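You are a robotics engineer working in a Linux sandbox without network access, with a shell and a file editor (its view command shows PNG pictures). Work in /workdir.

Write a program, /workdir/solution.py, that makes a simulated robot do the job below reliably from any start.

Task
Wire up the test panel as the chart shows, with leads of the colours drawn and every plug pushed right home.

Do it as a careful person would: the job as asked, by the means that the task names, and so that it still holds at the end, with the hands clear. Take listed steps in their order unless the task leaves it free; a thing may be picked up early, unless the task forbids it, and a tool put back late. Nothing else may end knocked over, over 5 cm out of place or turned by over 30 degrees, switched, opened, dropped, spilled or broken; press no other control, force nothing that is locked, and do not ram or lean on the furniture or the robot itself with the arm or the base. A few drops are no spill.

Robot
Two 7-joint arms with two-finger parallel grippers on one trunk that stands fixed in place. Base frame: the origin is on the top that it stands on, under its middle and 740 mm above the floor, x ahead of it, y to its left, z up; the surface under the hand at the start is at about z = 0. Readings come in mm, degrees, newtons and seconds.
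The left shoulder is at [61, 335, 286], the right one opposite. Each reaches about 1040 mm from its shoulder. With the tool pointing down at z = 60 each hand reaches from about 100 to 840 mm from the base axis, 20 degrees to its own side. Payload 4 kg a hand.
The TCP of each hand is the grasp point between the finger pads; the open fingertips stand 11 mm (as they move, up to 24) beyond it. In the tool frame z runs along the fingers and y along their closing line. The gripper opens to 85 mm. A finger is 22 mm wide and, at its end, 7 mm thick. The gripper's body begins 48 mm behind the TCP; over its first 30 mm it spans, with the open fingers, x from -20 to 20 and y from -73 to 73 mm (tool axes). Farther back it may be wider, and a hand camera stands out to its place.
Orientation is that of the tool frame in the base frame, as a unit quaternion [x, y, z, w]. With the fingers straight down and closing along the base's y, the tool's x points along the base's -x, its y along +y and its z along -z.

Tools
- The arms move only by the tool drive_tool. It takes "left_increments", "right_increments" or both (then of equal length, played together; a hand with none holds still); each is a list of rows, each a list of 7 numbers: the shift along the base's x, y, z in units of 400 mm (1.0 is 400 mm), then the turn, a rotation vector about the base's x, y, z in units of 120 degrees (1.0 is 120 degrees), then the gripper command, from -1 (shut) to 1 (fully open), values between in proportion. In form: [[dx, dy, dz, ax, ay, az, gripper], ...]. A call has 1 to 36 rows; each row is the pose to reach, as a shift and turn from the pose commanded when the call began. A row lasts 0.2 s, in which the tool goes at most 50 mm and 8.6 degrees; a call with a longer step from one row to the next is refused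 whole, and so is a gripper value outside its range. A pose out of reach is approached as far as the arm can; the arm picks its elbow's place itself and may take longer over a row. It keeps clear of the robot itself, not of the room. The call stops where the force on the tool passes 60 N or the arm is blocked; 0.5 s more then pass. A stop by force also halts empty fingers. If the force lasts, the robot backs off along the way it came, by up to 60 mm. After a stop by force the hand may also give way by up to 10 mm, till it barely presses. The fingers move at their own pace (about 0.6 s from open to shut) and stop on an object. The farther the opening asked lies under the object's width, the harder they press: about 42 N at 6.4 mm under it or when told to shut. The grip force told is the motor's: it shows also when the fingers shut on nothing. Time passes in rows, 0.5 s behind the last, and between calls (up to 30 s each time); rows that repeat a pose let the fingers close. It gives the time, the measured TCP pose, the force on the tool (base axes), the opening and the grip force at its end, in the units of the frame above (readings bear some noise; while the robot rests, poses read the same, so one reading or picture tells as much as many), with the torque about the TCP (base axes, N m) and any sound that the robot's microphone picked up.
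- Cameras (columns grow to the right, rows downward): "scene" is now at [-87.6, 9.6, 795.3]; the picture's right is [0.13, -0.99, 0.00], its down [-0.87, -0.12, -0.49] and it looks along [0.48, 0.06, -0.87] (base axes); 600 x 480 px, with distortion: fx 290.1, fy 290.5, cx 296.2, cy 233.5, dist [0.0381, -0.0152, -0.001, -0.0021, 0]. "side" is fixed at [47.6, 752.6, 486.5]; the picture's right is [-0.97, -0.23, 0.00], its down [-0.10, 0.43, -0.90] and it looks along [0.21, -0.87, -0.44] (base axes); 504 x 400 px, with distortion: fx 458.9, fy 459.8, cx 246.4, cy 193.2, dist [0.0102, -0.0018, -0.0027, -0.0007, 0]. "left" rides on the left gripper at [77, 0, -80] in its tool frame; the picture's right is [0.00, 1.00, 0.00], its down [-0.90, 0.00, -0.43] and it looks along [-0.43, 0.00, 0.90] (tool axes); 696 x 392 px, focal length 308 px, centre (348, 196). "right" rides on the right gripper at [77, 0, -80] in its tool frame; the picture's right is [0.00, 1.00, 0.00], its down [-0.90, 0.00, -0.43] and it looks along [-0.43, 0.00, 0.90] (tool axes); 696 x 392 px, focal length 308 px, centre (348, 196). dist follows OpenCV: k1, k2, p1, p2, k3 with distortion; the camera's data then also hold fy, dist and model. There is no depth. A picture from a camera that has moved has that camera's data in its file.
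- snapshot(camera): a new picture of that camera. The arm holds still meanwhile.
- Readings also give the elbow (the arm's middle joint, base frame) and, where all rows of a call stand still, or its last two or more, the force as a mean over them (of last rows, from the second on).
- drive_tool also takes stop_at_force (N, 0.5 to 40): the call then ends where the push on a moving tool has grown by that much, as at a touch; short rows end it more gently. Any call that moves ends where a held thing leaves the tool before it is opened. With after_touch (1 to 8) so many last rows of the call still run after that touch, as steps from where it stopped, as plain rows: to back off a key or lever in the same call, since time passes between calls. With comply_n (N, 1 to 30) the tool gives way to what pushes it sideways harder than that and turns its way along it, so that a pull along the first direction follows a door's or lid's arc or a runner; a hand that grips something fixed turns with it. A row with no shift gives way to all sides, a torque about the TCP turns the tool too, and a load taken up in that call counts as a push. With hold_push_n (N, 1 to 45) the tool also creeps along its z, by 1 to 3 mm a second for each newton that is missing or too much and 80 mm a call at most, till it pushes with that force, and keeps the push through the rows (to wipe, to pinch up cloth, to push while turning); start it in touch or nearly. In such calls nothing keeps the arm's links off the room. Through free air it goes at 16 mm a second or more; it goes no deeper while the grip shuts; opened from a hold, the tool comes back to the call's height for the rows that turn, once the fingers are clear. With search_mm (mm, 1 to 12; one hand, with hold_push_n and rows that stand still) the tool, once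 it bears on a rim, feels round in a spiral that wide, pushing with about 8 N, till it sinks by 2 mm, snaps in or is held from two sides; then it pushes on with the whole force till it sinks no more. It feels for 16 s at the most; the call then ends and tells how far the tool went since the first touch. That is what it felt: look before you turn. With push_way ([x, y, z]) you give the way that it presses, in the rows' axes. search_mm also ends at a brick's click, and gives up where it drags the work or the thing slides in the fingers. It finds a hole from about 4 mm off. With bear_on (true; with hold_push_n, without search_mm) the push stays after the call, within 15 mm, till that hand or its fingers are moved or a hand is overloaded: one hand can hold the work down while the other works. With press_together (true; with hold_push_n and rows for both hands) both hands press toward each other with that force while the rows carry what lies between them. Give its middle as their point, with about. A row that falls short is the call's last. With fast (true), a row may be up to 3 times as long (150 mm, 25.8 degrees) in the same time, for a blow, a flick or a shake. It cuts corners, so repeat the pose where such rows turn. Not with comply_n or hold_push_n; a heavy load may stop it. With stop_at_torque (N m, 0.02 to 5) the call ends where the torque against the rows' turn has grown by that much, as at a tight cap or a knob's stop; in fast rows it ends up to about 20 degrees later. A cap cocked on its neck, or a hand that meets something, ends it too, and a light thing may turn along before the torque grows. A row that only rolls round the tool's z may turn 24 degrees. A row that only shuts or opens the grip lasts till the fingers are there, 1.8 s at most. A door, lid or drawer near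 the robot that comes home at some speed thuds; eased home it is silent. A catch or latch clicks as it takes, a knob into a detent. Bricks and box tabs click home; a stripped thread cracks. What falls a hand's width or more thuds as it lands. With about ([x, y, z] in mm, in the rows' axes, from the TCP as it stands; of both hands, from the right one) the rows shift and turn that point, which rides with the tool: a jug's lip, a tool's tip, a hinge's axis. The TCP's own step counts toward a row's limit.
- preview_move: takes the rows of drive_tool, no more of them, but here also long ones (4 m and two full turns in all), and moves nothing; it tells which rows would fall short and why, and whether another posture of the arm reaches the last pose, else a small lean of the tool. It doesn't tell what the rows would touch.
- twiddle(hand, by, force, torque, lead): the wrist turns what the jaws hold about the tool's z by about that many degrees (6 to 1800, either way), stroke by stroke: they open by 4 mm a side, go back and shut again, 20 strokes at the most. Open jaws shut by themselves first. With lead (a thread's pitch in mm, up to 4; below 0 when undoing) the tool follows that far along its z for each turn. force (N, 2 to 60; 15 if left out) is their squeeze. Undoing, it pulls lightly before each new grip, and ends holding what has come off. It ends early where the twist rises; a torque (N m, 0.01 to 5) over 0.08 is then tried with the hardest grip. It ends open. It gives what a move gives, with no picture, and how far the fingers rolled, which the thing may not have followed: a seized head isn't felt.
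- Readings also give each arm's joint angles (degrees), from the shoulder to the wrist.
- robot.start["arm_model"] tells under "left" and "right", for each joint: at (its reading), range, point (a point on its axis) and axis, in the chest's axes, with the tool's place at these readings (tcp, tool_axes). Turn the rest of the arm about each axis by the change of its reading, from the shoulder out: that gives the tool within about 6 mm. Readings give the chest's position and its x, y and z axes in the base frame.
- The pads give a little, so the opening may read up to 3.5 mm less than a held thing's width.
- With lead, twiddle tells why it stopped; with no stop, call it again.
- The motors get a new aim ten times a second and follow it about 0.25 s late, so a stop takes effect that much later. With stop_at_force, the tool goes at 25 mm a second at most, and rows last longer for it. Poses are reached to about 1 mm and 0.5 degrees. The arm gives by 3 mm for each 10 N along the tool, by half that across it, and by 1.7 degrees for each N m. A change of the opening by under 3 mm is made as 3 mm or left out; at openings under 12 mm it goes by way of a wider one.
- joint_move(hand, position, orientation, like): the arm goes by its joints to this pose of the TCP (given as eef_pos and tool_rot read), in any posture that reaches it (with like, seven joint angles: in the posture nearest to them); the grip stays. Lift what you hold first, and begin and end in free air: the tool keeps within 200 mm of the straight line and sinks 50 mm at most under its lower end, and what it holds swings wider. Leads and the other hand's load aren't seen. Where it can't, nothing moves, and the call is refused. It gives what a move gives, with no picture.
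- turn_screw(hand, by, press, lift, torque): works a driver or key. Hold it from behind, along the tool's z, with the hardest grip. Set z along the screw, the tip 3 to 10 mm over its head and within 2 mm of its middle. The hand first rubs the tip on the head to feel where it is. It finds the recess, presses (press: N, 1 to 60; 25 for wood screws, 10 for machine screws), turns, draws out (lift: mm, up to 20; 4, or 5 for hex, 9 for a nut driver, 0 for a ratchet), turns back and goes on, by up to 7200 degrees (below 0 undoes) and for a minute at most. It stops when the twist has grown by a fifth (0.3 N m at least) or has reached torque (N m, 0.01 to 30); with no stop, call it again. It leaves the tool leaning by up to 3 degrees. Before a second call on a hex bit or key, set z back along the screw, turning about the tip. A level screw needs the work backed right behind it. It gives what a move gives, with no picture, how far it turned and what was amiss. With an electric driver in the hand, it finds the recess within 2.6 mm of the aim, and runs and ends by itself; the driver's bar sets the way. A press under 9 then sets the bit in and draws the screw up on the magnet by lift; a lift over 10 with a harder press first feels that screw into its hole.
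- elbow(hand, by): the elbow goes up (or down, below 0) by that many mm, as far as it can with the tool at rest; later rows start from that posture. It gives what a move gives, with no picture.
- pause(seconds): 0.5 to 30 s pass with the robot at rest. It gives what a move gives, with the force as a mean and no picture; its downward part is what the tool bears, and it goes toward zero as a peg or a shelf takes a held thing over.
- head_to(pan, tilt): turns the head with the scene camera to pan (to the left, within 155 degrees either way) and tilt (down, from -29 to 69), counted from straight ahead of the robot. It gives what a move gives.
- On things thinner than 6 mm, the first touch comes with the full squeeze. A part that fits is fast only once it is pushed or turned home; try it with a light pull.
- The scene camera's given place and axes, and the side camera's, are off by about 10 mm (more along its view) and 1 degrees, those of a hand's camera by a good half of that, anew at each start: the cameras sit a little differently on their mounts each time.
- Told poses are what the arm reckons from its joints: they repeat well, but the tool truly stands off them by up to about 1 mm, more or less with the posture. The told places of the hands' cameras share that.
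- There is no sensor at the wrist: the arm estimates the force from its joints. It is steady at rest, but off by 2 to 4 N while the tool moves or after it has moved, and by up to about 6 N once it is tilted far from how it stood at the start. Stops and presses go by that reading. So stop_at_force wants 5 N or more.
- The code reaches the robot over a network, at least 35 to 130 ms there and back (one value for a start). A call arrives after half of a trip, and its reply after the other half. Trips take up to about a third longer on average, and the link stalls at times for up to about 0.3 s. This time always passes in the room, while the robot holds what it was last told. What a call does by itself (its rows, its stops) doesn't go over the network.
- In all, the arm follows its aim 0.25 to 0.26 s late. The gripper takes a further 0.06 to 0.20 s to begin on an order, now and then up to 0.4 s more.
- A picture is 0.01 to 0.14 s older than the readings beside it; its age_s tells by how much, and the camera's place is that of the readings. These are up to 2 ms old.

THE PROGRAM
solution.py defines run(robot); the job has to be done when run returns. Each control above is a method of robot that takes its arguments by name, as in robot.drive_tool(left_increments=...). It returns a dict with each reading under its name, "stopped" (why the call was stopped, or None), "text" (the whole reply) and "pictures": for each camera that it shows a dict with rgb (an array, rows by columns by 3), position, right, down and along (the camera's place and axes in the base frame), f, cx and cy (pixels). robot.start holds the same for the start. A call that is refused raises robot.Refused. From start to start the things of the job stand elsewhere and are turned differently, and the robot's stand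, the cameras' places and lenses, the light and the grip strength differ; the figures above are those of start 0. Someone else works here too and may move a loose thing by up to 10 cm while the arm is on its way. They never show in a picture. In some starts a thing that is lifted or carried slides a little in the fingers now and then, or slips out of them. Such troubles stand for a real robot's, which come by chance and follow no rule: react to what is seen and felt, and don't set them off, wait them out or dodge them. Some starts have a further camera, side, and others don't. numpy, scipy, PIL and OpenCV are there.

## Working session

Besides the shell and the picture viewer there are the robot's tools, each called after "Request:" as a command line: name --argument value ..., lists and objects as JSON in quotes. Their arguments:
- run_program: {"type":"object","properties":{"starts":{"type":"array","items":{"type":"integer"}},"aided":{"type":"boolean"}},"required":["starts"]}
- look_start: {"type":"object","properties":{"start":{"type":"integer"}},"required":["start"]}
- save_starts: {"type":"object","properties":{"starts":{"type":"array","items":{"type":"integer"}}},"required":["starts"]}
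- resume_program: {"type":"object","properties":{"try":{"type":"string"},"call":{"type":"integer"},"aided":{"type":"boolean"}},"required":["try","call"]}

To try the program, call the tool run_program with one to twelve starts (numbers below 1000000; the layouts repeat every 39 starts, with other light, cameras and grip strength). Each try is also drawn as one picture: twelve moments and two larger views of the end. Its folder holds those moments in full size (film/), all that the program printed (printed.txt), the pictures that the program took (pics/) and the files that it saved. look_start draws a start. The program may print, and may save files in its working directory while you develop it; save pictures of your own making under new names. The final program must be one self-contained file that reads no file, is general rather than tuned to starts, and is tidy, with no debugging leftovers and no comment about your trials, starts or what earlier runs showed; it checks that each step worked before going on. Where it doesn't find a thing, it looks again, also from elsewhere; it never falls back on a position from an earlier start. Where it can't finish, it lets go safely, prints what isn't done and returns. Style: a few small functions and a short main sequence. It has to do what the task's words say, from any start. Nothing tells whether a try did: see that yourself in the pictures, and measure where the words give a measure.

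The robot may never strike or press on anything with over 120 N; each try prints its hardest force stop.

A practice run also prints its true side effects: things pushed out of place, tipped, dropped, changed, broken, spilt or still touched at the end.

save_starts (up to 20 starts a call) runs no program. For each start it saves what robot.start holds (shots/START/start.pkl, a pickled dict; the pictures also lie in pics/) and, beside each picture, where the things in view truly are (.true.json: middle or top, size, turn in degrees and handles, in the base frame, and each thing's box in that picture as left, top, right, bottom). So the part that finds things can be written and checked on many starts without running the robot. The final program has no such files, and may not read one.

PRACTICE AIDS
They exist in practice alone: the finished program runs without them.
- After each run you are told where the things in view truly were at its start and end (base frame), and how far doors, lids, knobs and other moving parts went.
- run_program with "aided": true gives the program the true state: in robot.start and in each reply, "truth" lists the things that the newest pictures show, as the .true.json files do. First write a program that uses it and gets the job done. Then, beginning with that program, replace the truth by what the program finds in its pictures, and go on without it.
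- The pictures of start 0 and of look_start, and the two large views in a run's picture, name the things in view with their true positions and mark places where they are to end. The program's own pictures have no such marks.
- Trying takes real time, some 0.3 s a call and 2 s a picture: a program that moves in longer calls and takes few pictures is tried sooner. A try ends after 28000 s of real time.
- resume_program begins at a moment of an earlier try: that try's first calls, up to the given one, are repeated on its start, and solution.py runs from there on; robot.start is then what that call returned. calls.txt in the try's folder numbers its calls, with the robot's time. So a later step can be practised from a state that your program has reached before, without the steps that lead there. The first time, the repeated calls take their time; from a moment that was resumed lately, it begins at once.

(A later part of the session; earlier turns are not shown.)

```bash
cd /workdir && cat src/c_plugs.py src/d_bench.py
```

```text
# ---------------------------------------------------------------- plugs in pictures

FAINT, CLEAR = 0.33, 0.6


def plug_scores(view, colour, middles, yaw):
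    """How much the picture looks like a level plug at each of the places, from 0 to 1."""
    axis = heading(yaw)
    sides = unit(np.cross(axis, middles - view.eye))[:, None]

    def share(alongs, acrosses):
        along, across = np.array(list(product(alongs, acrosses))).T[..., None]
        return view.sample(view.colours[colour], middles[:, None] + along * axis + across * sides).mean(1)

    barrel, flanks = share(range(-17, 12, 4), (-4, 0, 4)), share(range(-15, 12, 6), (-8.5, 8.5))
    cord, neck = share((-22, -27, -32, -37, -42), (0,)), share((-24, -28), (-5.5, 5.5))
    ahead = (share((17, 21, 25), (-4, 4)) + share((20, 32, 36), (0,))) / 2
    return barrel ** 2 * (1 - 0.8 * flanks) * (1 - 0.7 * ahead) * (0.5 + 0.5 * cord) * (1 - 0.3 * neck)


def spot_plugs(view, colour, centre, radius):
    """The rough pose and the score of each plug of one colour that lies on the table round a place."""
    span = np.arange(-radius, radius, 1.5)
    grid = np.stack(np.broadcast_arrays(centre[0] + span[:, None], centre[1] + span, PLUG_RADIUS), -1)
    top = view.sample(view.colours[colour], grid)
    middles = grid[(cv2.blur(top, (5, 5)) > 0.65) & (cv2.blur(top, (25, 25)) < 0.7)][:30000]
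    if not len(middles):
        return []
    yaws = np.arange(-180, 180, 6.0)
    scores = np.array([plug_scores(view, colour, middles, yaw) for yaw in yaws])
    best, plugs = scores.max(0), []
    while best.max() > FAINT:
        index = best.argmax()
        plug = np.r_[middles[index], yaws[scores[:, index].argmax()], 0]
        plugs.append((plug, best[index]))
        for part in along_plug(plug, range(-24, 19, 6)):
            best[apart(middles, part) < 8] = 0
    return plugs


def outline_strokes():
    """Short strokes along a plug's edges, as (along, across, bulge) at both ends, and the part that each is of."""
    def arc(along, radius, angles):
        return [(along, radius * np.cos(angle), radius * np.sin(angle)) for angle in np.radians(angles)]

    lines = [("side", [(along, 2.5 + 0.13 * (along - TAIL_END), 0) for along in np.linspace(-27.5, -22, 4)]),
             ("side", arc(-17.5, 5.5, [-45, -25, -5])),
             ("side", [(along, 5.5, 0) for along in np.linspace(-16, 8, 9)]),
             ("rim", arc(BARREL_REAR, 5.0, [45, 60, 75, 90])),
             ("rim", arc(TAIL_END, 2.4, [40, 65, 90])),
             ("front", arc(11.3, 5.45, range(0, 91, 18))),
             ("pin", [(24, 2, 0), (26.2, 2, 0), (PIN_TIP, 0.8, 0), (PIN_TIP, 0, 0.6)])]
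    parts, half = zip(*[(part, line[i:i + 2]) for part, line in lines for i in range(len(line) - 1)])
    return np.concatenate([half, np.array(half)[:, ::-1] * [1, -1, 1]]), np.array(parts * 2)


STROKES, STROKE_PARTS = outline_strokes()


def outline(view, plug):
    """The pixels of the plug's outline and the way outward at each."""
    axis, sight = heading(plug[3], plug[4]), plug[:3] - view.eye
    side = unit(np.cross(axis, sight))
    ends = view.pixels(plug[:3] + STROKES @ [axis, side, np.cross(axis, side) * np.sign(sight @ axis)])
    return ends.mean(1), unit(ends[:, 1] - ends[:, 0]) @ [[0, -1], [1, 0]]


def edges_near(view, colour, plug, leeway):
    """The picture's edges within leeway pixels of the outline: their pixels, normals and sureness."""
    pixels, normals = outline(view, plug)
    steps = np.arange(-leeway, leeway + 0.01, 0.1)

    def across(image, shift):
        places = pixels[:, None] + (steps + shift)[:, None] * normals[:, None]
        return cv2.remap(image, places.astype(np.float32), None, cv2.INTER_CUBIC, borderValue=[1] * 4)

    inner, outer = across(view.smooth, -0.8), across(view.smooth, 0.8)
    contrast = np.linalg.norm(outer - inner, axis=2) / inner.mean((1, 2))[:, None]
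    fading = np.clip(across(view.colours[colour], -2) - across(view.colours[colour], 2.5), 0.1, 1)
    fading[STROKE_PARTS == "pin"] = 1
    fading[STROKE_PARTS == "rim"] = np.where(outer.sum(2) > inner.sum(2), 1, 0.3)[STROKE_PARTS == "rim"]
    strength = contrast * fading * (1 - 0.5 * (steps / leeway) ** 2)
    sureness = ramp(strength.max(1), 0.03, 0.15) * (across(view.fingers, 1).max(1) == 0)
    return pixels + steps[strength.argmax(1), None] * normals, normals, sureness


def fit_plug(view, colour, guess, slack, hidden=()):
    """The pose near the guess whose outline fits the picture best, and the share of the outline that fits."""
    def gaps(values):
        pose, swelling = values[:5], values[5] * (STROKE_PARTS != "rim")
        return ((outline(view, pose)[0] - pixels) * normals).sum(1) + swelling

    shown = ~np.isin(STROKE_PARTS, hidden)
    values = start = np.r_[guess, 0]
    for leeway in (7, 4, 2.5, 1.5):
        pixels, normals, sureness = edges_near(view, colour, values[:5], leeway)
        values = least_squares(lambda trial: np.r_[0.7 * (np.arcsinh(3 * gaps(trial)) * sureness)[shown],
                                                   (trial - start) / [*slack, 0.7]], values).x
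    return values[:5], np.mean((sureness * (abs(gaps(values)) < 1.1))[shown])


# ---------------------------------------------------------------- the bench

PANEL_BLOCKS = [((0, -232, 0), (80, 232, 72)), ((16, -215, 0), (65, 215, 125)), ((95, -295, 0), (330, 295, 275))]
WALL_BLOCK = ((-600, -900, 0), (600, -480, 900))
ROBOT_BLOCKS = [((-60, -35, 0), (100, 35, 78)), ((-120, -25, 0), (22, 25, 900)),
                ((8, 282, 0), (114, 388, 340)), ((-10, -405, 0), (140, -265, 900))]


def hand_points(opening):
    """Points all over the hand and its camera, from the grip point (ahead, left, up)."""
    half, heights = opening / 2, np.r_[-4:100:8, 100:260:16]
    wide = np.interp(heights, [-4, 20, 36, 44, 85, 120, 140], [half + 7, half + 12, half + 14, half + 27, 66, 66, 46])
    ahead = np.interp(heights, [28, 36, 68, 92, 100], [11, 14, 20, 20, 42])
    behind = np.interp(heights, [28, 36, 68, 76, 140, 210, 225], [11, 14, 20, 102, 102, 85, 46])
    return np.concatenate([np.c_[share * (ahead + behind) - behind, side * wide, heights]
                           for share, side in product(np.linspace(0, 1, 4), np.linspace(-1, 1, 7))
                           if share > 0.5 or abs(side) < 0.7])


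def distance_to(blocks, points):
    low, high = np.array(blocks, float).transpose(1, 0, 2)[:, :, None]
    beyond = np.maximum(low - points, points - high)
    return (np.linalg.norm(np.maximum(beyond, 0), axis=2) + np.minimum(beyond.max(2), 0)).min()


class Bench:
    """The arm among the things on the table; knows the filled sockets and where a grasp came to nothing."""

    def __init__(self, arm, panel):
        self.arm, self.panel, self.seated, self.failures = arm, panel, {}, []

    def failed(self, plug):
        return sum(apart(plug, place) < 15 for place in self.failures)

    def clearance(self, pose, opening):
        points = pose[:3] + turn_of(pose).apply(hand_points(opening))
        plugs = [((-32, y - 5, 34), (0, y + 5, 48)) for y in SOCKET_OFFSETS[list(self.seated)]]
        return min(distance_to(PANEL_BLOCKS + [WALL_BLOCK] + plugs, self.panel.local(points)),
                   distance_to(ROBOT_BLOCKS, points))

    def above(self, pose, opening):
        """The lowest pose in reach, at or over the given one, in which the hand stands free."""
        poses = [within_reach(pose + [0, 0, rise, 0, 0, 0]) for rise in range(0, 130, 10)]
        return max(poses, key=lambda raised: min(self.clearance(raised, opening), 8))

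    def travel(self, goal, opening=None, floor=70):
        """Goes up as far as needed, across and down; with a plug in hand, it backs off where a cord holds it."""
        arm, start = self.arm, self.arm.aim
        width, guard = max(arm.width, opening or 0), {"stop_at_force": 12} if arm.opening == 0 else {}

        def route(height):
            return [within_reach(pose_at(pose, *pose[3:], z=max(pose[2], height))) for pose in (start, goal)]

        def room(height):
            return min(10, *(self.clearance(pose, width) for pose in np.linspace(*route(height), 16)))

        up, over = route(max(range(floor, floor + 130, 20), key=room))
        risen = up[2] < start[2] + 6 or arm.go(up, **guard)
        if not (risen and arm.go(over, opening=opening, **guard) and arm.go(goal, speed=140, rest=1, **guard)):
            trouble = Trouble(f"the arm did not get through: {arm.stopped}")
            arm.go(arm.at + np.r_[np.clip((start - arm.at)[:2] / 2, -20, 20), 0, 0, 0, 0], stop_at_force=12)
            raise trouble
        arm.settle(goal, 2.5)

    def look_from(self, pose, opening=85.0):
        self.travel(self.above(pose, opening), opening)
        return self.arm.look()

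    def overview(self, x, y, height=270, yaw=0.0):
        """A picture from high over a place in the panel's frame."""
        place = self.panel.point(x, y, height) + 20 * heading(yaw)
        return self.look_from(pose_at([max(place[0], 215 if place[1] > -215 else 240), *place[1:]], yaw, -15))

    def open_table(self, view, points):
        """Whether the view shows table at the points: no panel, chart, robot or finger."""
        corners = [self.panel.point(*np.transpose(list(product(*zip(*block))))) for block in PANEL_BLOCKS[:2]]
        hidden = np.max([view.covered_by(block) for block in corners] + [view.fingers], 0)
        x, y, _ = np.moveaxis(self.panel.local(points), -1, 0)
        table = (y > -490) & (y < 530) & (x < np.where(y > 300, 290, 110)) & (points[..., 0] > 40)
        return table & (view.sample(hidden, points, 1) == 0)


class Survey:
    """What the views so far show of the leads: sightings of loose plugs, and a map of each colour."""

    def __init__(self, bench):
        self.bench, self.sightings = bench, {colour: [] for colour in INKS}
        self.grid = bench.panel.point(np.arange(-400.0, 300, 2)[:, None], np.arange(-500.0, 700, 2), PLUG_RADIUS)
        self.maps = {colour: np.zeros(self.grid.shape[:2], np.uint8) for colour in INKS}

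    def add(self, *station):
        """Takes in the view from a station; black counts for less in the shadow at the panel's foot."""
        bench, view = self.bench, self.bench.overview(*station)
        table = bench.open_table(view, self.grid)
        seated = [view.on_table(bench.panel.point(-15, SOCKET_OFFSETS[index], SOCKET_HEIGHT)) for index in bench.seated]
        for colour in INKS:
            self.maps[colour] |= table & (view.sample(view.colours[colour], self.grid) > 0.5)
            for plug, score in spot_plugs(view, colour, view.hand, 450):
                x, y, _ = bench.panel.local(plug[:3])
                shadow = colour == "black" and x > -25 and abs(y) < 260
                if bench.open_table(view, plug[None, None, :3]).all() and all(apart(plug, at) > 13 for at in seated):
                    self.sightings[colour].append((plug, score - 0.35 * shadow))
        return self

    def plugs(self, colour, least=CLEAR):
        """The loose plugs of a colour; each failure to pick one up makes it less sure."""
        return [plug for plug, score in self.sightings[colour] if score - 0.12 * self.bench.failed(plug) > least]

    def search(self, colour, stations, wanted=lambda plug: True):
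        """Looks from one station after another until wanted plugs show clearly; else gives the likeliest."""
        for station in stations:
            if not any(map(wanted, self.plugs(colour))):
                self.add(*station)
        for least in np.arange(CLEAR, 0.15, -0.1):
            if plugs := list(filter(wanted, self.plugs(colour, least))):
                return plugs
        raise Trouble(f"no loose {colour} plug is to be found")

    def lead_at(self, colour, place):
        """Where on the map the lead lies that passes nearest to a place."""
        _, pieces = cv2.connectedComponents(cv2.dilate(self.maps[colour], square(7)))
        nearest = np.where(pieces > 0, apart(self.grid, place), np.inf).argmin()
        return (pieces > 0) & (pieces == pieces.flat[nearest])

    def clutter(self, colour, plug):
        """Points on all leads but the one with this plug."""
        others = [found & ~self.lead_at(colour, plug) if other == colour else found
                  for other, found in self.maps.items()]
        return self.grid[np.any(others, 0)][::3]
```

```bash
cd /workdir && cat src/e_handle.py src/f_task.py
```

```text
# ---------------------------------------------------------------- handling plugs

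HANG_HEIGHT, TOUCH_HEIGHT, HANG_BEHIND = 350.0, 285.0, 100.0
STAND_OFF, HOME_GAP = 14.0, 1.1
Grasp = namedtuple("Grasp", "cost pose opening true")
Held = namedtuple("Held", "colour plug true")


def grasp_on(bench, plug, twist=0, tilt=0):
    """A grasp on a lying plug's barrel; it is true if the plug can be put into a socket from it."""
    place = along_plug(plug, GRIP_ON_PLUG - 3 * ramp(-tilt, 0, 8))
    pose = within_reach(pose_at(place, wrap(plug[3] + twist, -80), tilt), may_tilt=False, spare=4)
    skew, roll = abs(wrap(2 * twist)) / 2, abs(pose[5])
    strain = abs(within_reach(pose, spare=4) - pose).max() + max(abs(pose[3] + 80) - 150, 0) + max(roll - 13, 0) / 4
    opening, true = max(24 - roll, 18) + 0.5 * skew, twist == 0 and abs(tilt) <= 8
    dip = np.sin(np.radians([abs(tilt), roll])) @ [11, opening / 2 + 7]
    pose[:3] += turn_of(pose).apply([0, 0, max(dip - 0.5, 1.2)])
    cost = (1.5 * abs(tilt) + roll) * (1 + 0.05 * skew) + 0.4 * skew + 0.1 * abs(twist) + 25 * (not true)
    return Grasp(cost + 40 * strain + 15 * max(5 - bench.clearance(pose, opening), 0), pose, opening, true)


def best_grasp(bench, plug):
    plain = grasp_on(bench, plug)
    twists = [flip + skew for flip in (0, 180) for skew in (0, -20, 20, -40, 40)]
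    others = (grasp_on(bench, plug, *way) for way in product(twists, (0, 4, -4, 8, -8, 15, -15, 22, -22, 30)))
    return plain if plain.cost == 0 else min(others, key=lambda grasp: grasp.cost)


def effort(survey, colour, plug):
    """How awkward a plug is to pick up, counting the leads round it and the failures at its place."""
    room = apart(survey.clutter(colour, plug), along_plug(plug, GRIP_ON_PLUG)).min(initial=22)
    return best_grasp(survey.bench, plug).cost + 3 * (22 - room) + 80 * survey.bench.failed(plug)


def roomiest(bench, plugs, wish, clutter, room):
    """Of the poses that a plug might be laid in, one near the wish that is clear of leads and easy to get at."""
    def cost(plug):
        nearest = apart(clutter[:, None], along_plug(plug, [-40, -15, 10, 28])).min(initial=room)
        grasp = min((grasp_on(bench, plug, tilt=tilt) for tilt in (0, 8)), key=lambda option: option.cost)
        tight = max(room - 15 - bench.clearance(grasp.pose, grasp.opening), 0)
        return 0.2 * apart(plug, wish) + 1.5 * (room - nearest) + 2 * grasp.cost + tight

    return min(plugs, key=cost)


def cord_behind(bench, view, colour, plug):
    """How plainly a cord leads away over the table from the plug's tail, from 0 to 1."""
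    rays = along_plug(plug, TAIL_END) + heading(plug[3] + np.r_[130:231:2])[:, None] * np.r_[6:34:2][:, None]
    return (view.sample(view.colours[colour], rays) * bench.open_table(view, rays)).mean(1).max()


def look_closely(bench, colour, rough):
    """The exact pose of the plug that lies about there."""
    for _ in range(3):
        view = bench.look_from(pose_at(rough, best_grasp(bench, rough).pose[3], z=70), 50.0)
        plugs = [plug for plug, _ in spot_plugs(view, colour, rough, 60) if apart(plug, rough) < 28]
        if not plugs:
            break
        found = min(plugs, key=lambda plug: apart(plug, rough))
        guesses = [np.r_[along_plug(found, shift), found[3] + flip, 0] for shift in (-12, -6, 0) for flip in (0, 180)]
        fits = [fit_plug(view, colour, guess, (8, 8, 0.7, 15, 2)) for guess in guesses]
        plug, quality = max(fits, key=lambda fit: fit[1] + 0.4 * cord_behind(bench, view, colour, fit[0]))
        if quality > 0.6 and abs(wrap(plug[3] - rough[3])) < 40:
            return plug
        rough = plug
    raise Trouble(f"no {colour} plug lies where one seemed to be")


def pick_up(bench, colour, rough):
    """Takes the plug by its barrel and finds how it sits in the hand."""
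    arm = bench.arm
    bench.failures.append(rough)
    plug = look_closely(bench, colour, rough)
    plug[2] = max(plug[2], PLUG_RADIUS)
    grasp = best_grasp(bench, plug)
    if bench.clearance(grasp.pose, grasp.opening) < -1.5:
        raise Trouble(f"the hand cannot get at a {colour} plug")
    bench.travel(grasp.pose + np.r_[turn_of(grasp.pose).apply([0, 0, 20]), 0, 0, 0], grasp.opening, floor=50)
    seen, quality = fit_plug(arm.look(), colour, plug, (4, 4, 0.5, 8, 3))
    if quality < 0.4 or apart(seen, plug) > 4:
        raise Trouble(f"the {colour} plug has moved")
    if not arm.go(grasp.pose, speed=40, stop_at_force=12):
        arm.go(arm.at + [0, 0, 1.5, 0, 0, 0])
    arm.grip(0)
    if not 10 < arm.width < 13 or arm.at[2] > grasp.pose[2] + 3.5:
        raise Trouble(f"the fingers did not close on the {colour} plug")
    bench.failures.pop()
    back = turn_of(arm.at).inv()
    ahead, _, up = back.apply(seen[:3] - arm.at[:3])
    backward = abs(wrap(plug[3] - arm.at[3])) > 90
    held = Held(colour, np.r_[ahead, 0, up, 180 * backward, arm.at[4] if backward else -arm.at[4]], grasp.true)
    return in_hand(arm.look(), held, (3, 1, 0.25, 0.5, 2)) if grasp.true else held


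def in_hand(view, held, slack):
    """The held plug as the picture shows it between the fingers."""
    plug, quality = fit_plug(view.from_hand(), held.colour, held.plug, slack)
    return held._replace(plug=plug) if quality > 0.2 else held._replace(true=False)


def pose_holding(held, plug):
    """The hand's pose that puts the held plug level at a place, with reach to spare for a push."""
    pose = pose_at(plug, plug[3], -held.plug[4] * np.cos(np.radians(held.plug[3])))
    for push in (35, 0):
        pose[3] = wrap(pose[3] + plug[3] - bearing(turn_of(pose).apply(heading(*held.plug[3:]))), -80)
        pose[:3] = along_plug(plug, push) - turn_of(pose).apply(held.plug[:3])
        pose = within_reach(pose, may_tilt=False)
    pose[:3] = plug[:3] - turn_of(pose).apply(held.plug[:3])
    return pose


def carry(arm, *poses, speed=160.0, **options):
    if not arm.go(*map(within_reach, poses), speed=speed, rest=3, **options) or arm.width < 6:
        raise Trouble(f"a plug was not brought to its place: {arm.stopped}")


def trail_lead(bench, landing, yaw, toward):
    """Gently lifts the held lead off the table, stands its free plug on the landing and draws the cord out."""
    arm, way_x = bench.arm, max(bench.panel.origin[0] - 60, 260)
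    backward = 180 * (abs(toward[3] - bench.panel.yaw) > 90)
    over = landing + HANG_BEHIND * heading(yaw)
    carry(arm, pose_at(arm.aim, *arm.aim[3:], z=150), pose_at([way_x, arm.aim[1], HANG_HEIGHT], -backward),
          stop_at_force=15)
    carry(arm, pose_at([way_x, over[1], HANG_HEIGHT], -backward), pose_at(over, yaw - backward, z=HANG_HEIGHT))
    carry(arm, pose_at(over, yaw - backward, z=TOUCH_HEIGHT),
          pose_at(toward, (yaw - backward + toward[3]) / 2, z=150), speed=110)


def lay_down(bench, held, plug):
    arm, pose = bench.arm, pose_holding(held, plug)
    bench.travel(pose + [0, 0, 14, 0, 0, 0])
    arm.go(pose + [0, 0, 1, 0, 0, 0], speed=40, stop_at_force=10)
    arm.grip(24)


# ---------------------------------------------------------------- plugging in

def plug_before(panel, socket, gap):
    """The pose of a plug in line with the socket, its barrel that far from the panel."""
    return np.r_[panel.point(-BARREL_FRONT - gap, SOCKET_OFFSETS[socket], SOCKET_HEIGHT), panel.yaw, 0]


def socket_shift(view, panel, socket):
    """How far from their known places the socket and those near it show in this view."""
    seen = {index: pixel for index, pixel in sight_sockets(view, panel, 3.5).items() if abs(index - socket) <= 3}
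    shifts = []
    for index, pixel in seen.items():
        there, left, up = view.pixels(panel.socket(index) + np.vstack([np.zeros(3), panel.axes.T[1:]]))
        shifts.append(panel.axes[:, 1:] @ np.linalg.solve(np.c_[left - there, up - there], pixel - there))
    return np.median(shifts, 0) if shifts else np.zeros(3)


def push_home(bench):
    """Pushes on until the plug snaps in or the push is hard, and lets go; tells whether it snapped."""
    arm, way, snapped = bench.arm, heading(bench.panel.yaw), False
    for _ in range(12):
        moved = arm.go(arm.aim + np.r_[3.5 * way, 0, 0, 0], speed=20)
        if snapped or not moved or -arm.force @ way > 45:
            break
        snapped = "snap" in arm.reply["text"]
    snapped = snapped or "snap" in arm.reply["text"]
    arm.go(arm.aim + np.r_[((arm.at - arm.aim)[:3] @ way + 1) * way, 0, 0, 0], speed=40)
    arm.grip(24)
    return snapped


def enter_socket(bench, held, socket):
    """Feels the held plug's pin into the socket; gives whether it is in, and how the plug now sits."""
    arm, panel = bench.arm, bench.panel
    target, way = plug_before(panel, socket, PIN_TIP - BARREL_FRONT + STAND_OFF), heading(panel.yaw)
    bench.travel(pose_holding(held, target))
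    view = arm.look()
    held = after_slip(view, held)
    _, _, up, _, pitch = held.plug
    if not held.true or up < -5.2 or abs(pitch) > 14:
        return False, held
    start = pose_holding(held, target + np.r_[socket_shift(view, panel, socket) + [0, 0, 0.3], 0, 0])
    arm.settle(start + np.r_[(STAND_OFF - 6) * way, 0, 0, 0], 0.8)
    arm.go(arm.aim + np.r_[14 * way, 0, 0, 0], speed=15, stop_at_force=10)
    if arm.width > 6 and (arm.at - start)[:3] @ way < STAND_OFF + 4.5:
        arm.go(arm.aim, hold_push_n=10, search_mm=7, push_way=way.tolist())
    if arm.width > 6 and (arm.at - start)[:3] @ way >= STAND_OFF + 4.5:
        return True, held
    arm.go(start, speed=60, rest=1)
    return False, after_slip(arm.look(), held)


def after_slip(view, held):
    """The held plug, with its new pose if it has slid in the fingers."""
    if view.opening < 6:
        raise Trouble(f"the {held.colour} plug slipped out of the fingers")
    now = in_hand(view, held, (0.4, 1, 3, 0.5, 6))
    slid = np.abs(now.plug - held.plug) > [1.5, 1.5, 2.5, 2, 4.5]
    return now if slid.any() or not now.true else held


def seat_gap(bench, socket):
    """How far the plug in the socket stands out of its seat; None if the picture does not tell."""
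    panel, colour = bench.panel, bench.seated[socket]
    view = bench.look_from(panel.pose(-42, SOCKET_OFFSETS[socket], 66), 36.0)
    places = np.array([plug_before(panel, socket, gap) for gap in range(-2, 16)])
    scores = plug_scores(view, colour, places[:, :3], panel.yaw)
    plug, quality = fit_plug(view, colour, places[scores.argmax()], (4, 1, 0.1, 1, 0.2), ("front", "pin"))
    return -BARREL_FRONT - panel.local(plug[:3])[0] if quality > 0.5 and scores.max() > 0.2 else None


def grip_seated(bench, socket, gap=0.0):
    """Takes hold of the plug that stands in a socket."""
    arm, held = bench.arm, Held(bench.seated[socket], np.r_[8.0, 0, -1, 0, 0], True)
    pose = pose_holding(held, plug_before(bench.panel, socket, gap))
    bench.travel(pose + [0, 0, 22, 0, 0, 0], 24, floor=65)
    arm.go(pose, speed=40, stop_at_force=10)
    arm.grip(0)
    if arm.width < 9:
        del bench.seated[socket]
        arm.grip(24)
        raise Trouble(f"socket {socket + 1} has lost its plug")
    return held


def is_home(bench, socket, snapped=True):
    """Looks whether the plug is home, more strictly if it did not snap in; in doubt pushes it once more."""
    gap = seat_gap(bench, socket)
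    if snapped and gap is not None and gap < HOME_GAP:
        return True
    grip_seated(bench, socket, gap or 0.0)
    snapped_now, gap = push_home(bench), seat_gap(bench, socket)
    if gap is None:
        return snapped or snapped_now
    return gap < HOME_GAP + 0.8 * snapped


def pull_out(bench, socket):
    """Draws a plug straight out of its socket, and keeps hold of it."""
    arm, held = bench.arm, grip_seated(bench, socket)
    carry(arm, arm.aim - np.r_[45 * heading(bench.panel.yaw), 0, 0, 0], speed=15)
    del bench.seated[socket]
    return in_hand(arm.look(), held, (3, 1, 0.25, 0.5, 2))


def plug_in(bench, held, socket, clutter):
    """Pushes the held plug home in the socket; if that does not work, lays it down and takes it anew."""
    panel, offset = bench.panel, SOCKET_OFFSETS[socket]
    for _ in range(4):
        entered, held = enter_socket(bench, held, socket) if held.true else (False, held)
        if entered:
            bench.seated[socket] = held.colour
            if is_home(bench, socket, snapped=push_home(bench)):
                return
            held = pull_out(bench, socket)
        spots = [np.r_[panel.point(x, offset + y, PLUG_RADIUS), panel.yaw, 0]
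                 for x, y in product(range(-170, -50, 16), range(-96, 33, 8))]
        spot = roomiest(bench, spots, panel.point(-75, offset, 0), clutter, 22)
        lay_down(bench, held, spot)
        held = pick_up(bench, held.colour, spot)
    raise Trouble(f"the {held.colour} plug does not go home in socket {socket + 1}")


# ---------------------------------------------------------------- the job

RIGHT_ARM_UP = [45, 4, -20, 8, 0, 10, 140]
LEFT_ARM_READY = [0, 25, -70, 80, -160, -90, -70]
PARKING_FROM = 385
CORD_CURL = 45
ALL_OVER = [(-90, y, 190) for y in (-300, -100, 100, 300, 480)]


def swing(robot, hand, place, turn, joints):
    """A move by the joints; it is asked for again if no way is found."""
    for tries_left in reversed(range(8)):
        try:
            return robot.joint_move(hand=hand, position=place.tolist(), orientation=turn.as_quat().tolist(),
                                    like=joints)
        except robot.Refused:
            if not tries_left:
                raise


def stow_right_arm(robot):
    """Stands the right arm straight up, out of the left one's way."""
    model = robot.start["arm_model"]["right"]
    place, turn = np.array(model["tcp"]), Rotation.from_matrix(np.transpose(model["tool_axes"]))
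    for axis, point, was, angle in reversed(list(zip(model["axis"], model["point"], model["at"], RIGHT_ARM_UP))):
        joint = Rotation.from_rotvec(np.multiply(axis, angle - was), degrees=True)
        place, turn = joint.apply(place - point) + point, joint * turn
    swing(robot, "right", place + robot.start["chest position"], turn, RIGHT_ARM_UP)


def take_posture(arm):
    """Brings the left arm into the posture in which its wrist has most room to turn."""
    ready = pose_at([290, 60, 370])
    arm.go(within_reach(pose_at(arm.aim, *arm.aim[3:], z=max(arm.aim[2], 320))))
    arm.go(ready)
    arm.take_reply(swing(arm.robot, "left", *tool_of(ready), LEFT_ARM_READY))


def find_panel(arm):
    """Finds the panel, then measures it and the camera's mounting error from close by."""
    for x, y, yaw in [(270, 0, 0), (230, -100, 0), (230, 100, 0), (300, -150, -15), (300, 150, 15)]:
        arm.go(pose_at([x, y, 225], yaw, 25), rest=1)
        views = [arm.look()]
        if panel := spot_panel(views[0]):
            break
    else:
        raise Trouble("the panel is not to be seen")
    bench = Bench(arm, panel)
    for stations in ([(-70, 100, 150, -25, 15), (-70, -100, 150, 25, 15)],
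                     [(-65, -140, 70, 0, 0), (-60, -40, 60, -25, 0), (-60, 0, 70, 0, 25), (-65, 90, 60, 25, 0)]):
        views += [bench.look_from(bench.panel.pose(*station)) for station in stations]
        bench.panel, arm.mount = adjust(views, bench.panel, arm.mount, 12)
    bench.panel, arm.mount = adjust(views, bench.panel, arm.mount, 3)
    return bench


def read_chart(bench):
    for x, y, z, tilt in [(-10, 0, 300, 40), (-10, 70, 320, 45), (-10, -70, 320, 45), (-70, 0, 280, 50)]:
        if links := chart_links(bench.look_from(bench.panel.pose(x, y, z, tilt=tilt))):
            return links
    raise Trouble("the chart cannot be read")


def left_end(survey, colour, plug):
    """Of a lead's two plugs that lie side by side, rather the left one: the cord will then hang untwisted."""
    x, y, _ = survey.bench.panel.local(plug[:3])
    ends = [end for end in survey.add(x - 40, y + 30, 190).plugs(colour, 0.1)
            if apart(end, plug) < 100 and abs(wrap(2 * (end[3] - plug[3]))) < 90]
    return min(ends, key=lambda end: effort(survey, colour, end) - 1.2 * end[1])


def park(bench, survey, colour, plug):
    """Lays a lead that is in the way on the free table beside the panel."""
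    def room(lane):
        free = apart(clutter[:, None], lane).min(0, initial=65)
        return free.mean() + free[:7].min() + free[-7:].min() - 0.2 * lane[0, 1]

    panel = bench.panel
    clutter = survey.add(40, PARKING_FROM, 300).clutter(colour, plug)
    lane = max((panel.point(np.arange(-40, 230, 10), PARKING_FROM + y, 0) for y in range(0, 91, 10)), key=room)
    spot = np.r_[lane[-4, :2], PLUG_RADIUS, panel.yaw, 0]
    held = pick_up(bench, colour, plug)
    trail_lead(bench, lane[0], panel.yaw, pose_holding(held, spot))
    lay_down(bench, held, spot)


def clear_span(bench, first, second, colour):
    """Parks the loose leads of other colours that the link's cord would cover."""
    left, right = SOCKET_OFFSETS[first] + 30, SOCKET_OFFSETS[second] - 90
    for _ in range(4):
        survey = Survey(bench).add(-120, (left + right) / 2)
        in_way = [(other, plug) for other in INKS if other != colour for plug in survey.plugs(other)
                  if max(right, -190) < bench.panel.local(plug[:3])[1] < left]
        if not in_way:
            break
        other, plug = min(in_way, key=lambda found: found[1][1])
        park(bench, survey, other, left_end(survey, other, plug))


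def choose_lead(survey, colour):
    """The plug to begin a link with: easy to take and well to the left; else the far one of a parked lead."""
    def parked(plug):
        return survey.bench.panel.local(plug[:3])[1] > PARKING_FROM - 30

    def cost(plug):
        x, y, _ = survey.bench.panel.local(plug[:3])
        return effort(survey, colour, plug) + (220 - 0.2 * x if parked(plug) else -0.2 * y)

    if all(map(parked, survey.plugs(colour))):
        survey.add(70, PARKING_FROM + 30, 300)
    return left_end(survey, colour, min(survey.search(colour, ALL_OVER), key=cost))


def choose_landing(bench, socket, clutter):
    """Where the free plug of the lead in this socket had best come to lie, and the cord's bearing to there."""
    panel, offset = bench.panel, SOCKET_OFFSETS[socket]
    before = panel.point(-50, offset, 0)
    spots = [np.r_[place, bearing(place - before) + CORD_CURL, 0]
             for x, y in product(range(-175, -5, 15), range(-185, -50, 15))
             if 110 < apart(place := panel.point(x, offset + y, PLUG_RADIUS), before) < 185]
    landing = roomiest(bench, spots, panel.point(-100, offset - 155, 0), clutter, 45)[:3]
    return landing, wrap(bearing(landing - before), -90)


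def plug_first_end(bench, socket, colour):
    """Plugs a lead in, anew if it is in already, with its other plug on free table.

    Gives that plug's likely place, and where plugs of its colour lay before.
    """
    survey, seat = Survey(bench).add(-120, SOCKET_OFFSETS[socket] - 90), plug_before(bench.panel, socket, 30)
    plug = seat if socket in bench.seated else choose_lead(survey, colour)
    clutter = survey.clutter(colour, plug)
    landing, outward = choose_landing(bench, socket, clutter)
    held = pull_out(bench, socket) if socket in bench.seated else pick_up(bench, colour, plug)
    trail_lead(bench, landing + 50 * heading(outward), min(outward + 180, 50), pose_holding(held, seat))
    plug_in(bench, held, socket, clutter)
    return landing, survey.plugs(colour, 0)


def plug_second_end(bench, first, socket, landing, earlier):
    """Plugs in the free end of the lead that hangs from the first socket."""
    def doubt(plug):
        lead = survey.grid[survey.lead_at(colour, bench.panel.point(-50, SOCKET_OFFSETS[first], 0))]
        unmoved = any(apart(plug, other) < 10 and abs(wrap(plug[3] - other[3])) < 25 for other in earlier)
        return apart(plug, landing) + 150 * (apart(lead, plug).min(initial=99) > 10) + 200 * unmoved

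    if socket in bench.seated:
        return
    survey, colour, (x, y, _) = Survey(bench), bench.seated[first], bench.panel.local(landing[:3])
    stations = [(-120, y + 50, 230), (x, y, 150, -30), (-90, SOCKET_OFFSETS[first], 150, 20), (-200, y, 270)]
    plug = min(survey.search(colour, stations, lambda end: doubt(end) < 350), key=doubt)
    plug_in(bench, pick_up(bench, colour, plug), socket, survey.clutter(colour, plug))


def let_go(bench):
    """Sets down whatever is in the fingers and lifts the hand clear."""
    arm = bench.arm
    if arm.opening == 0 and arm.width > 2 and arm.at[2] > 20:
        x, y, _ = bench.panel.local(arm.at[:3])
        with suppress(Trouble):
            bench.travel(bench.above(bench.panel.pose(np.clip(x, -90, -55), y, 16), 24))
    arm.grip(max(arm.opening, 24))
    arm.go(within_reach(pose_at(arm.aim, *arm.aim[3:], z=max(arm.aim[2], 160))), speed=120)


def persist(step, bench, *details):
    """Does a step; after trouble lets go and begins it anew. Gives its result, or None if it never works."""
    for _ in range(4):
        try:
            return step(bench, *details)
        except Trouble as trouble:
            print(f"Trying again: {trouble}.")
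            let_go(bench)
            take_posture(bench.arm)
    return None


def wire(bench, first, second, colour):
    """Does what is still missing of a link; a lead whose free plug is not to be had is laid out anew."""
    if second in bench.seated:
        first, second = second, first
    if first not in bench.seated:
        persist(clear_span, bench, first, second, colour)
    for _ in range(3):
        if second not in bench.seated and (hints := persist(plug_first_end, bench, first, colour)):
            persist(plug_second_end, bench, first, second, *hints)


def inspect(bench):
    """Looks at each plug in the panel once more; gives the sockets whose plug is home."""
    return {socket for socket in sorted(bench.seated, reverse=True) if is_home(bench, socket)}


def wire_all(bench, links):
    """Wires the links and checks them, in a few rounds; gives those that are not done."""
    for _ in range(3):
        for link in links:
            wire(bench, *link)
        home = persist(inspect, bench) or set()
        undone = [link for link in links if not home.issuperset(link[:2])]
        if not undone:
            break
    return undone


def run(robot):
    arm = Arm(robot)
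    try:
        stow_right_arm(robot)
        take_posture(arm)
        bench = find_panel(arm)
        for first, second, colour in wire_all(bench, read_chart(bench)):
            print(f"Not done: the {colour} lead from socket {first + 1} to socket {second + 1}.")
    except (Trouble, robot.Refused) as trouble:
        print(f"Not done: the wiring is unfinished; {trouble}.")
    arm.grip(max(arm.opening, 24))
    arm.go(within_reach(pose_at(arm.aim, *arm.aim[3:], z=max(arm.aim[2], 300))))
```

```bash
cd /workdir && cat src/z_debug.py; cat mk.sh; cat ev.sh; ls; ls -d */020_start131 2>/dev/null
```

```text
# ---- dev logging
import json as _json, time as _time, traceback as _tb
_DROP = 0
_SEED = 0
_S = dict(n=0, t=0, d=0, log=None)
def _f(x):
    if isinstance(x, (Held, Grasp)): return '(' + ' '.join(_f(y) for y in x) + ')'
    if isinstance(x, np.ndarray): return '[' + ' '.join('%.1f' % v for v in x) + ']' if x.ndim == 1 and len(x) < 9 else '#'
    if isinstance(x, (list, tuple)): return '(' + ' '.join(_f(y) for y in x) + ')' if len(x) < 8 else '#'
    if isinstance(x, (float, np.floating)): return '%.2f' % x
    if isinstance(x, Panel): return 'P' + _f(np.r_[x.origin[:2], x.yaw])
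    if isinstance(x, View): return 'v%s' % x.picture.get('n')
    if isinstance(x, (Bench, Arm, Survey)) or callable(x): return ''
    return str(x)
def _log(*a):
    with open('log.txt', 'a') as f: f.write('%d %.0fs %s%s\n' % (_S['n'], _S['t'], ' ' * _S['d'], ' '.join(map(_f, a))))
def _wrap(name):
    fn = globals()[name]
    def w(*a, **k):
        n = _S['n']
        if name in _OUTER: _log('>' + name, *a)
        _S['d'] += 1
        try: r = fn(*a, **k)
        except Exception as e:
            _S['d'] -= 1
            if not hasattr(e, 'seen'):
                e.seen = 1; _log('!!', name, repr(e))
            raise
        _S['d'] -= 1
        if name not in _OUTER or r is not None: _log('=' + name, *([] if name in _OUTER else a), '->', r)
        return r
    globals()[name] = w
_OUTER = 'park plug_first_end plug_second_end pick_up trail_lead lay_down enter_socket let_go pull_out grip_seated'.split()
for _n in _OUTER + 'adjust chart_links fit_plug roomiest socket_shift push_home seat_gap'.split(): _wrap(_n)
_RIGHT = 0
if _RIGHT:
    _cl = choose_lead
    def choose_lead(survey, colour):
        p = _cl(survey, colour)
        return min((e for e in survey.plugs(colour) + [p] if apart(e, p) < 100), key=lambda e: e[1] + effort(survey, colour, e))
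_look = Arm.look
def _look2(self):
    v = _look(self); v.picture['n'] = _S['n']
    with open('views.txt', 'a') as f: f.write(_json.dumps([_S['n'], v.hand.tolist(), v.opening, list(self.mount)]) + '\n')
    return v
Arm.look = _look2
_add = Survey.add
def _add2(self, *st):
    k = {c: len(v) for c, v in self.sightings.items()}
    _add(self, *st); _log('survey', *['%s(%d %d %d %d)' % (c[:3], *self.bench.panel.local(p[:3])[:2], p[3], 100 * s) for c in k for p, s in self.sightings[c][k[c]:] if s > .4])
    return self
Survey.add = _add2
class _Proxy:
    def __init__(s, r): s.r = r; s.start = r.start; s.Refused = r.Refused
    def __getattr__(s, name):
        def call(**k):
            rows = k.get('left_increments', [])
            drop = len(rows) > 8 and rows[0][6] == -1 and _S.get('w', 0) > 6 and _S['rng'].random() < _DROP
            if drop:
                i = _S['rng'].integers(3, min(len(rows), 27)); k['left_increments'] = rows[:i] + [rows[i - 1][:6] + [-.5]] * 4 + [rows[i - 1]] * 4
            r = getattr(s.r, name)(**k); _S['n'] += 1; _S['w'] = r.get('left_width', _S.get('w'))
            if drop: r = dict(r, stopped='x' * 28 + 'INJECTED at ' + _f(np.array(r['left_eef_pos'])))
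            if 'left_eef_pos' in r:
                _S['t'] = r['t']; turn = Rotation.from_quat(r['left_tool_rot']) * DOWN.inv()
                extra = [l for l in r['text'].split('\n') if not l.startswith(('t:', 'left_', 'right_', 'chest', 'head pan', 'stops so')) and 'joints allow' not in l]
                with open('moves.txt', 'a') as f:
                    f.write(' '.join(map(_f, [_S['n'], '%.0fs' % r['t'], np.r_[r['left_eef_pos'] - turn.apply([0, 0, GRIP_DEPTH]), turn.as_euler('ZYX', degrees=True) * [1, -1, 1]], 'F', np.array(r['left_ft_force']), 'w', r['left_width'], 'q', *np.round(r['left_joint angles']).astype(int), *extra])) + '\n')
                if r['stopped']: _log('STOP', r['stopped'][28:75], np.array(r['left_ft_force']))
            return r
        return call
_print = print
def print(*a):
    _S['p'] = _S.get('p', 0) + 1
    if _S['p'] < 0 or not a[0].startswith('Try'): _print(a[0][-700:], *a[1:])
_run = run
def run(robot):
    t = _time.process_time(); _S['rng'] = np.random.default_rng(int(abs(sum(robot.start['left_eef_pos'])*10)) + _SEED)
    try: _run(_Proxy(robot))
    except Exception: _log(_tb.format_exc()); print(_tb.format_exc()[-700:])
    print('end', _S['n'], _S['t'], round(_time.process_time() - t))
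cd /workdir; if [ "$1" = final ]; then cat src/[a-y]_*.py > solution.py; else cat src/[a-z]_*.py > solution.py; fi; python -c "import solution"
for d in runs/$1_start*; do echo "== ${d#runs/} oor $(grep -c 'out of reach' $d/moves.txt) lay $(grep -c '>lay_down' $d/log.txt)"; grep -E '!!|STOP|>pull_out|>grip_seated' $d/log.txt | grep -v xxxx | sed -E "s/ [0-9]+s +/ /; s/Trouble//; s/the force on the tool//" | cut -c1-75 | awk '{k=$0; sub(/^[0-9]+ /,"",k); if(k!=p){print}; p=k}' | head -${2:-6}; done
ba0.py
crop.py
dev.py
e1.py
e2.py
ed.py
ev.sh
geo.py
lib0.py
mk.sh
mont.py
mp.py
pics
res.py
runs
shots
solution.py
src
src_v1
src_v2
src_v3
start0
sv.py
t1.py
t10.py
t11.py
t12.py
t13.py
t14.py
t15.py
t16.py
t17.py
t18.py
t19.py
t2.py
t20.py
t21.py
t22.py
t23.py
t24.py
t25.py
t26.py
t27.py
t28.py
t29.py
t3.py
t30.py
t31.py
t32.py
t4.py
t5.py
t6.py
t7.py
t8.py
t9.py
v
runs/020_start131
```

```bash
cd /workdir && tail -60 runs/020_start131/log.txt | cut -c1-170; ls runs/020_start131 | head -20
```

```text
443 778s  =pick_up -> (yellow [6.3 0.1 -1.4 0.2 -0.1] True)
443 778s  >trail_lead  [311.7 -282.5 5.6] 50 [376.8 -79.3 43.4 0.4 0.1 0.0]
447 812s  >enter_socket  (yellow [6.3 0.1 -1.4 0.2 -0.1] True) 9
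450 818s   =fit_plug v450 yellow [6.3 0.1 -1.4 0.2 -0.1] (0.40 1 3 0.50 6) -> ([6.3 0.2 -1.3 0.6 0.6] 0.54)
450 818s   =socket_shift v450 P[423.9 53.2 0.5] 9 -> [0.0 0.0 0.0]
452 822s  =enter_socket -> (True (yellow [6.3 0.1 -1.4 0.2 -0.1] True))
460 831s  =push_home  -> True
464 835s   =fit_plug v464 yellow [415.2 -78.9 42.0 0.5 0.0] (4 1 0.10 1 0.20) (front pin) -> ([412.8 -79.4 42.0 0.7 0.0] 1.00)
464 835s  =seat_gap  9 -> 0.34
464 835s =plug_first_end -> ([326.6 -234.7 5.6] ([403.7 436.7 5.6 -162.0 0.0] [607.7 436.7 5.6 -6.0 0.0] [517.7 519.2 5.6 102.0 0.0] [608.9 435.7 5.6 -6.0 0.0]))
464 835s >plug_second_end  9 11 [326.6 -234.7 5.6] ([403.7 436.7 5.6 -162.0 0.0] [607.7 436.7 5.6 -6.0 0.0] [517.7 519.2 5.6 102.0 0.0] [608.9 435.7 5.6 -6.0 0.0])
467 838s  survey yel(-99 -273 -72 99)
467 838s  >pick_up  yellow [327.2 -221.5 5.6 -72.0 0.0]
470 845s   =fit_plug v470 yellow [323.5 -210.0 5.6 -72.0 0.0] (8 8 0.70 15 2) -> ([324.0 -210.4 5.4 -72.0 -3.8] 0.56)
470 845s   =fit_plug v470 yellow [323.5 -210.0 5.6 108.0 0.0] (8 8 0.70 15 2) -> ([323.9 -210.1 5.5 106.3 1.8] 0.65)
470 845s   =fit_plug v470 yellow [325.4 -215.7 5.6 -72.0 0.0] (8 8 0.70 15 2) -> ([327.3 -221.3 5.9 -73.2 -1.0] 1.00)
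470 845s   =fit_plug v470 yellow [325.4 -215.7 5.6 108.0 0.0] (8 8 0.70 15 2) -> ([325.5 -215.2 5.6 106.9 0.9] 0.63)
470 845s   =fit_plug v470 yellow [327.2 -221.5 5.6 -72.0 0.0] (8 8 0.70 15 2) -> ([327.3 -221.3 5.9 -73.2 -1.0] 1.00)
470 845s   =fit_plug v470 yellow [327.2 -221.5 5.6 108.0 0.0] (8 8 0.70 15 2) -> ([326.8 -219.8 5.7 107.3 -1.1] 0.54)
473 848s   =fit_plug v473 yellow [327.3 -221.3 5.9 -73.2 -1.0] (4 4 0.50 8 3) -> ([327.5 -221.3 5.9 -73.0 -0.6] 1.00)
476 852s   =fit_plug v476 yellow [5.0 0.0 -1.7 0.0 0.0] (3 1 0.25 0.50 2) -> ([5.2 0.5 -1.6 0.4 -0.2] 0.67)
476 852s  =pick_up -> (yellow [5.2 0.5 -1.6 0.4 -0.2] True)
476 852s  >enter_socket  (yellow [5.2 0.5 -1.6 0.4 -0.2] True) 11
480 861s   =fit_plug v480 yellow [5.2 0.5 -1.6 0.4 -0.2] (0.40 1 3 0.50 6) -> ([5.2 -0.2 -1.8 0.4 0.3] 0.62)
480 861s   =socket_shift v480 P[423.9 53.2 0.5] 11 -> [0.0 0.0 0.0]
483 866s   STOP : the force on the tool changed by as much as w [-1.1 1.5 0.1]
484 875s   STOP : it sank and bears again, or is held from two  [1.3 -0.5 0.3]
484 875s  =enter_socket -> (True (yellow [5.2 0.5 -1.6 0.4 -0.2] True))
492 884s  =push_home  -> True
496 888s   =fit_plug v496 yellow [414.9 -154.9 42.0 0.5 0.0] (4 1 0.10 1 0.20) (front pin) -> ([412.9 -155.0 42.0 -0.2 -0.0] 1.00)
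496 888s  =seat_gap  11 -> 0.96
499 890s  =fit_plug v499 yellow [414.9 -154.9 42.0 0.5 0.0] (4 1 0.10 1 0.20) (front pin) -> ([413.0 -154.8 42.0 -0.0 -0.0] 1.00)
499 890s =seat_gap  11 -> 0.88
502 892s  =fit_plug v502 blue [414.5 -118.9 42.0 0.5 0.0] (4 1 0.10 1 0.20) (front pin) -> ([412.4 -119.4 42.0 -0.2 -0.0] 1.00)
502 892s =seat_gap  10 -> 1.17
502 892s >grip_seated  10 1.17
506 898s =grip_seated -> (blue [8.0 0.0 -1.0 0.0 0.0] True)
520 914s =push_home  -> False
524 918s  =fit_plug v524 blue [415.5 -118.9 42.0 0.5 0.0] (4 1 0.10 1 0.20) (front pin) -> ([412.0 -119.3 42.0 0.0 0.0] 1.00)
524 918s =seat_gap  10 -> 1.52
527 920s  =fit_plug v527 yellow [415.2 -78.9 42.0 0.5 0.0] (4 1 0.10 1 0.20) (front pin) -> ([413.0 -79.2 42.0 0.6 -0.0] 1.00)
527 920s =seat_gap  9 -> 0.17
530 923s  =fit_plug v530 yellow [414.8 -42.9 42.0 0.5 0.0] (4 1 0.10 1 0.20) (front pin) -> ([412.8 -43.2 42.0 0.5 -0.0] 1.00)
530 923s =seat_gap  8 -> 0.03
533 925s  =fit_plug v533 blue [412.5 -2.9 42.0 0.5 0.0] (4 1 0.10 1 0.20) (front pin) -> ([412.6 -3.2 42.0 0.2 0.0] 0.97)
533 925s =seat_gap  7 -> -0.18
536 928s  =fit_plug v536 black [414.1 33.1 42.0 0.5 0.0] (4 1 0.10 1 0.20) (front pin) -> ([412.3 33.2 42.0 0.9 0.0] 0.87)
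536 928s =seat_gap  6 -> -0.18
539 930s  =fit_plug v539 yellow [413.8 73.1 42.0 0.5 0.0] (4 1 0.10 1 0.20) (front pin) -> ([412.5 72.7 42.0 0.3 0.0] 1.00)
539 930s =seat_gap  5 -> -0.70
542 932s  =fit_plug v542 red [413.4 109.1 42.0 0.5 0.0] (4 1 0.10 1 0.20) (front pin) -> ([412.0 109.0 42.0 0.0 0.0] 1.00)
542 932s =seat_gap  4 -> -0.59
545 935s  =fit_plug v545 black [413.1 149.1 42.0 0.5 0.0] (4 1 0.10 1 0.20) (front pin) -> ([412.1 148.9 42.0 -0.2 0.0] 0.92)
545 935s =seat_gap  3 -> -1.07
548 937s  =fit_plug v548 red [411.7 185.1 42.0 0.5 0.0] (4 1 0.10 1 0.20) (front pin) -> ([412.2 184.6 42.0 -0.1 0.0] 1.00)
548 937s =seat_gap  2 -> -1.46
551 939s  =fit_plug v551 red [411.3 225.1 42.0 0.5 0.0] (4 1 0.10 1 0.20) (front pin) -> ([411.7 224.7 42.0 0.2 0.0] 1.00)
551 939s =seat_gap  1 -> -1.31
554 942s  =fit_plug v554 red [412.0 261.1 42.0 0.5 0.0] (4 1 0.10 1 0.20) (front pin) -> ([411.5 260.2 42.0 0.2 0.0] 1.00)
554 942s =seat_gap  0 -> -1.44
calls.txt
film
film.png
log.txt
moves.txt
pics
printed.txt
solution.py
views.txt
```

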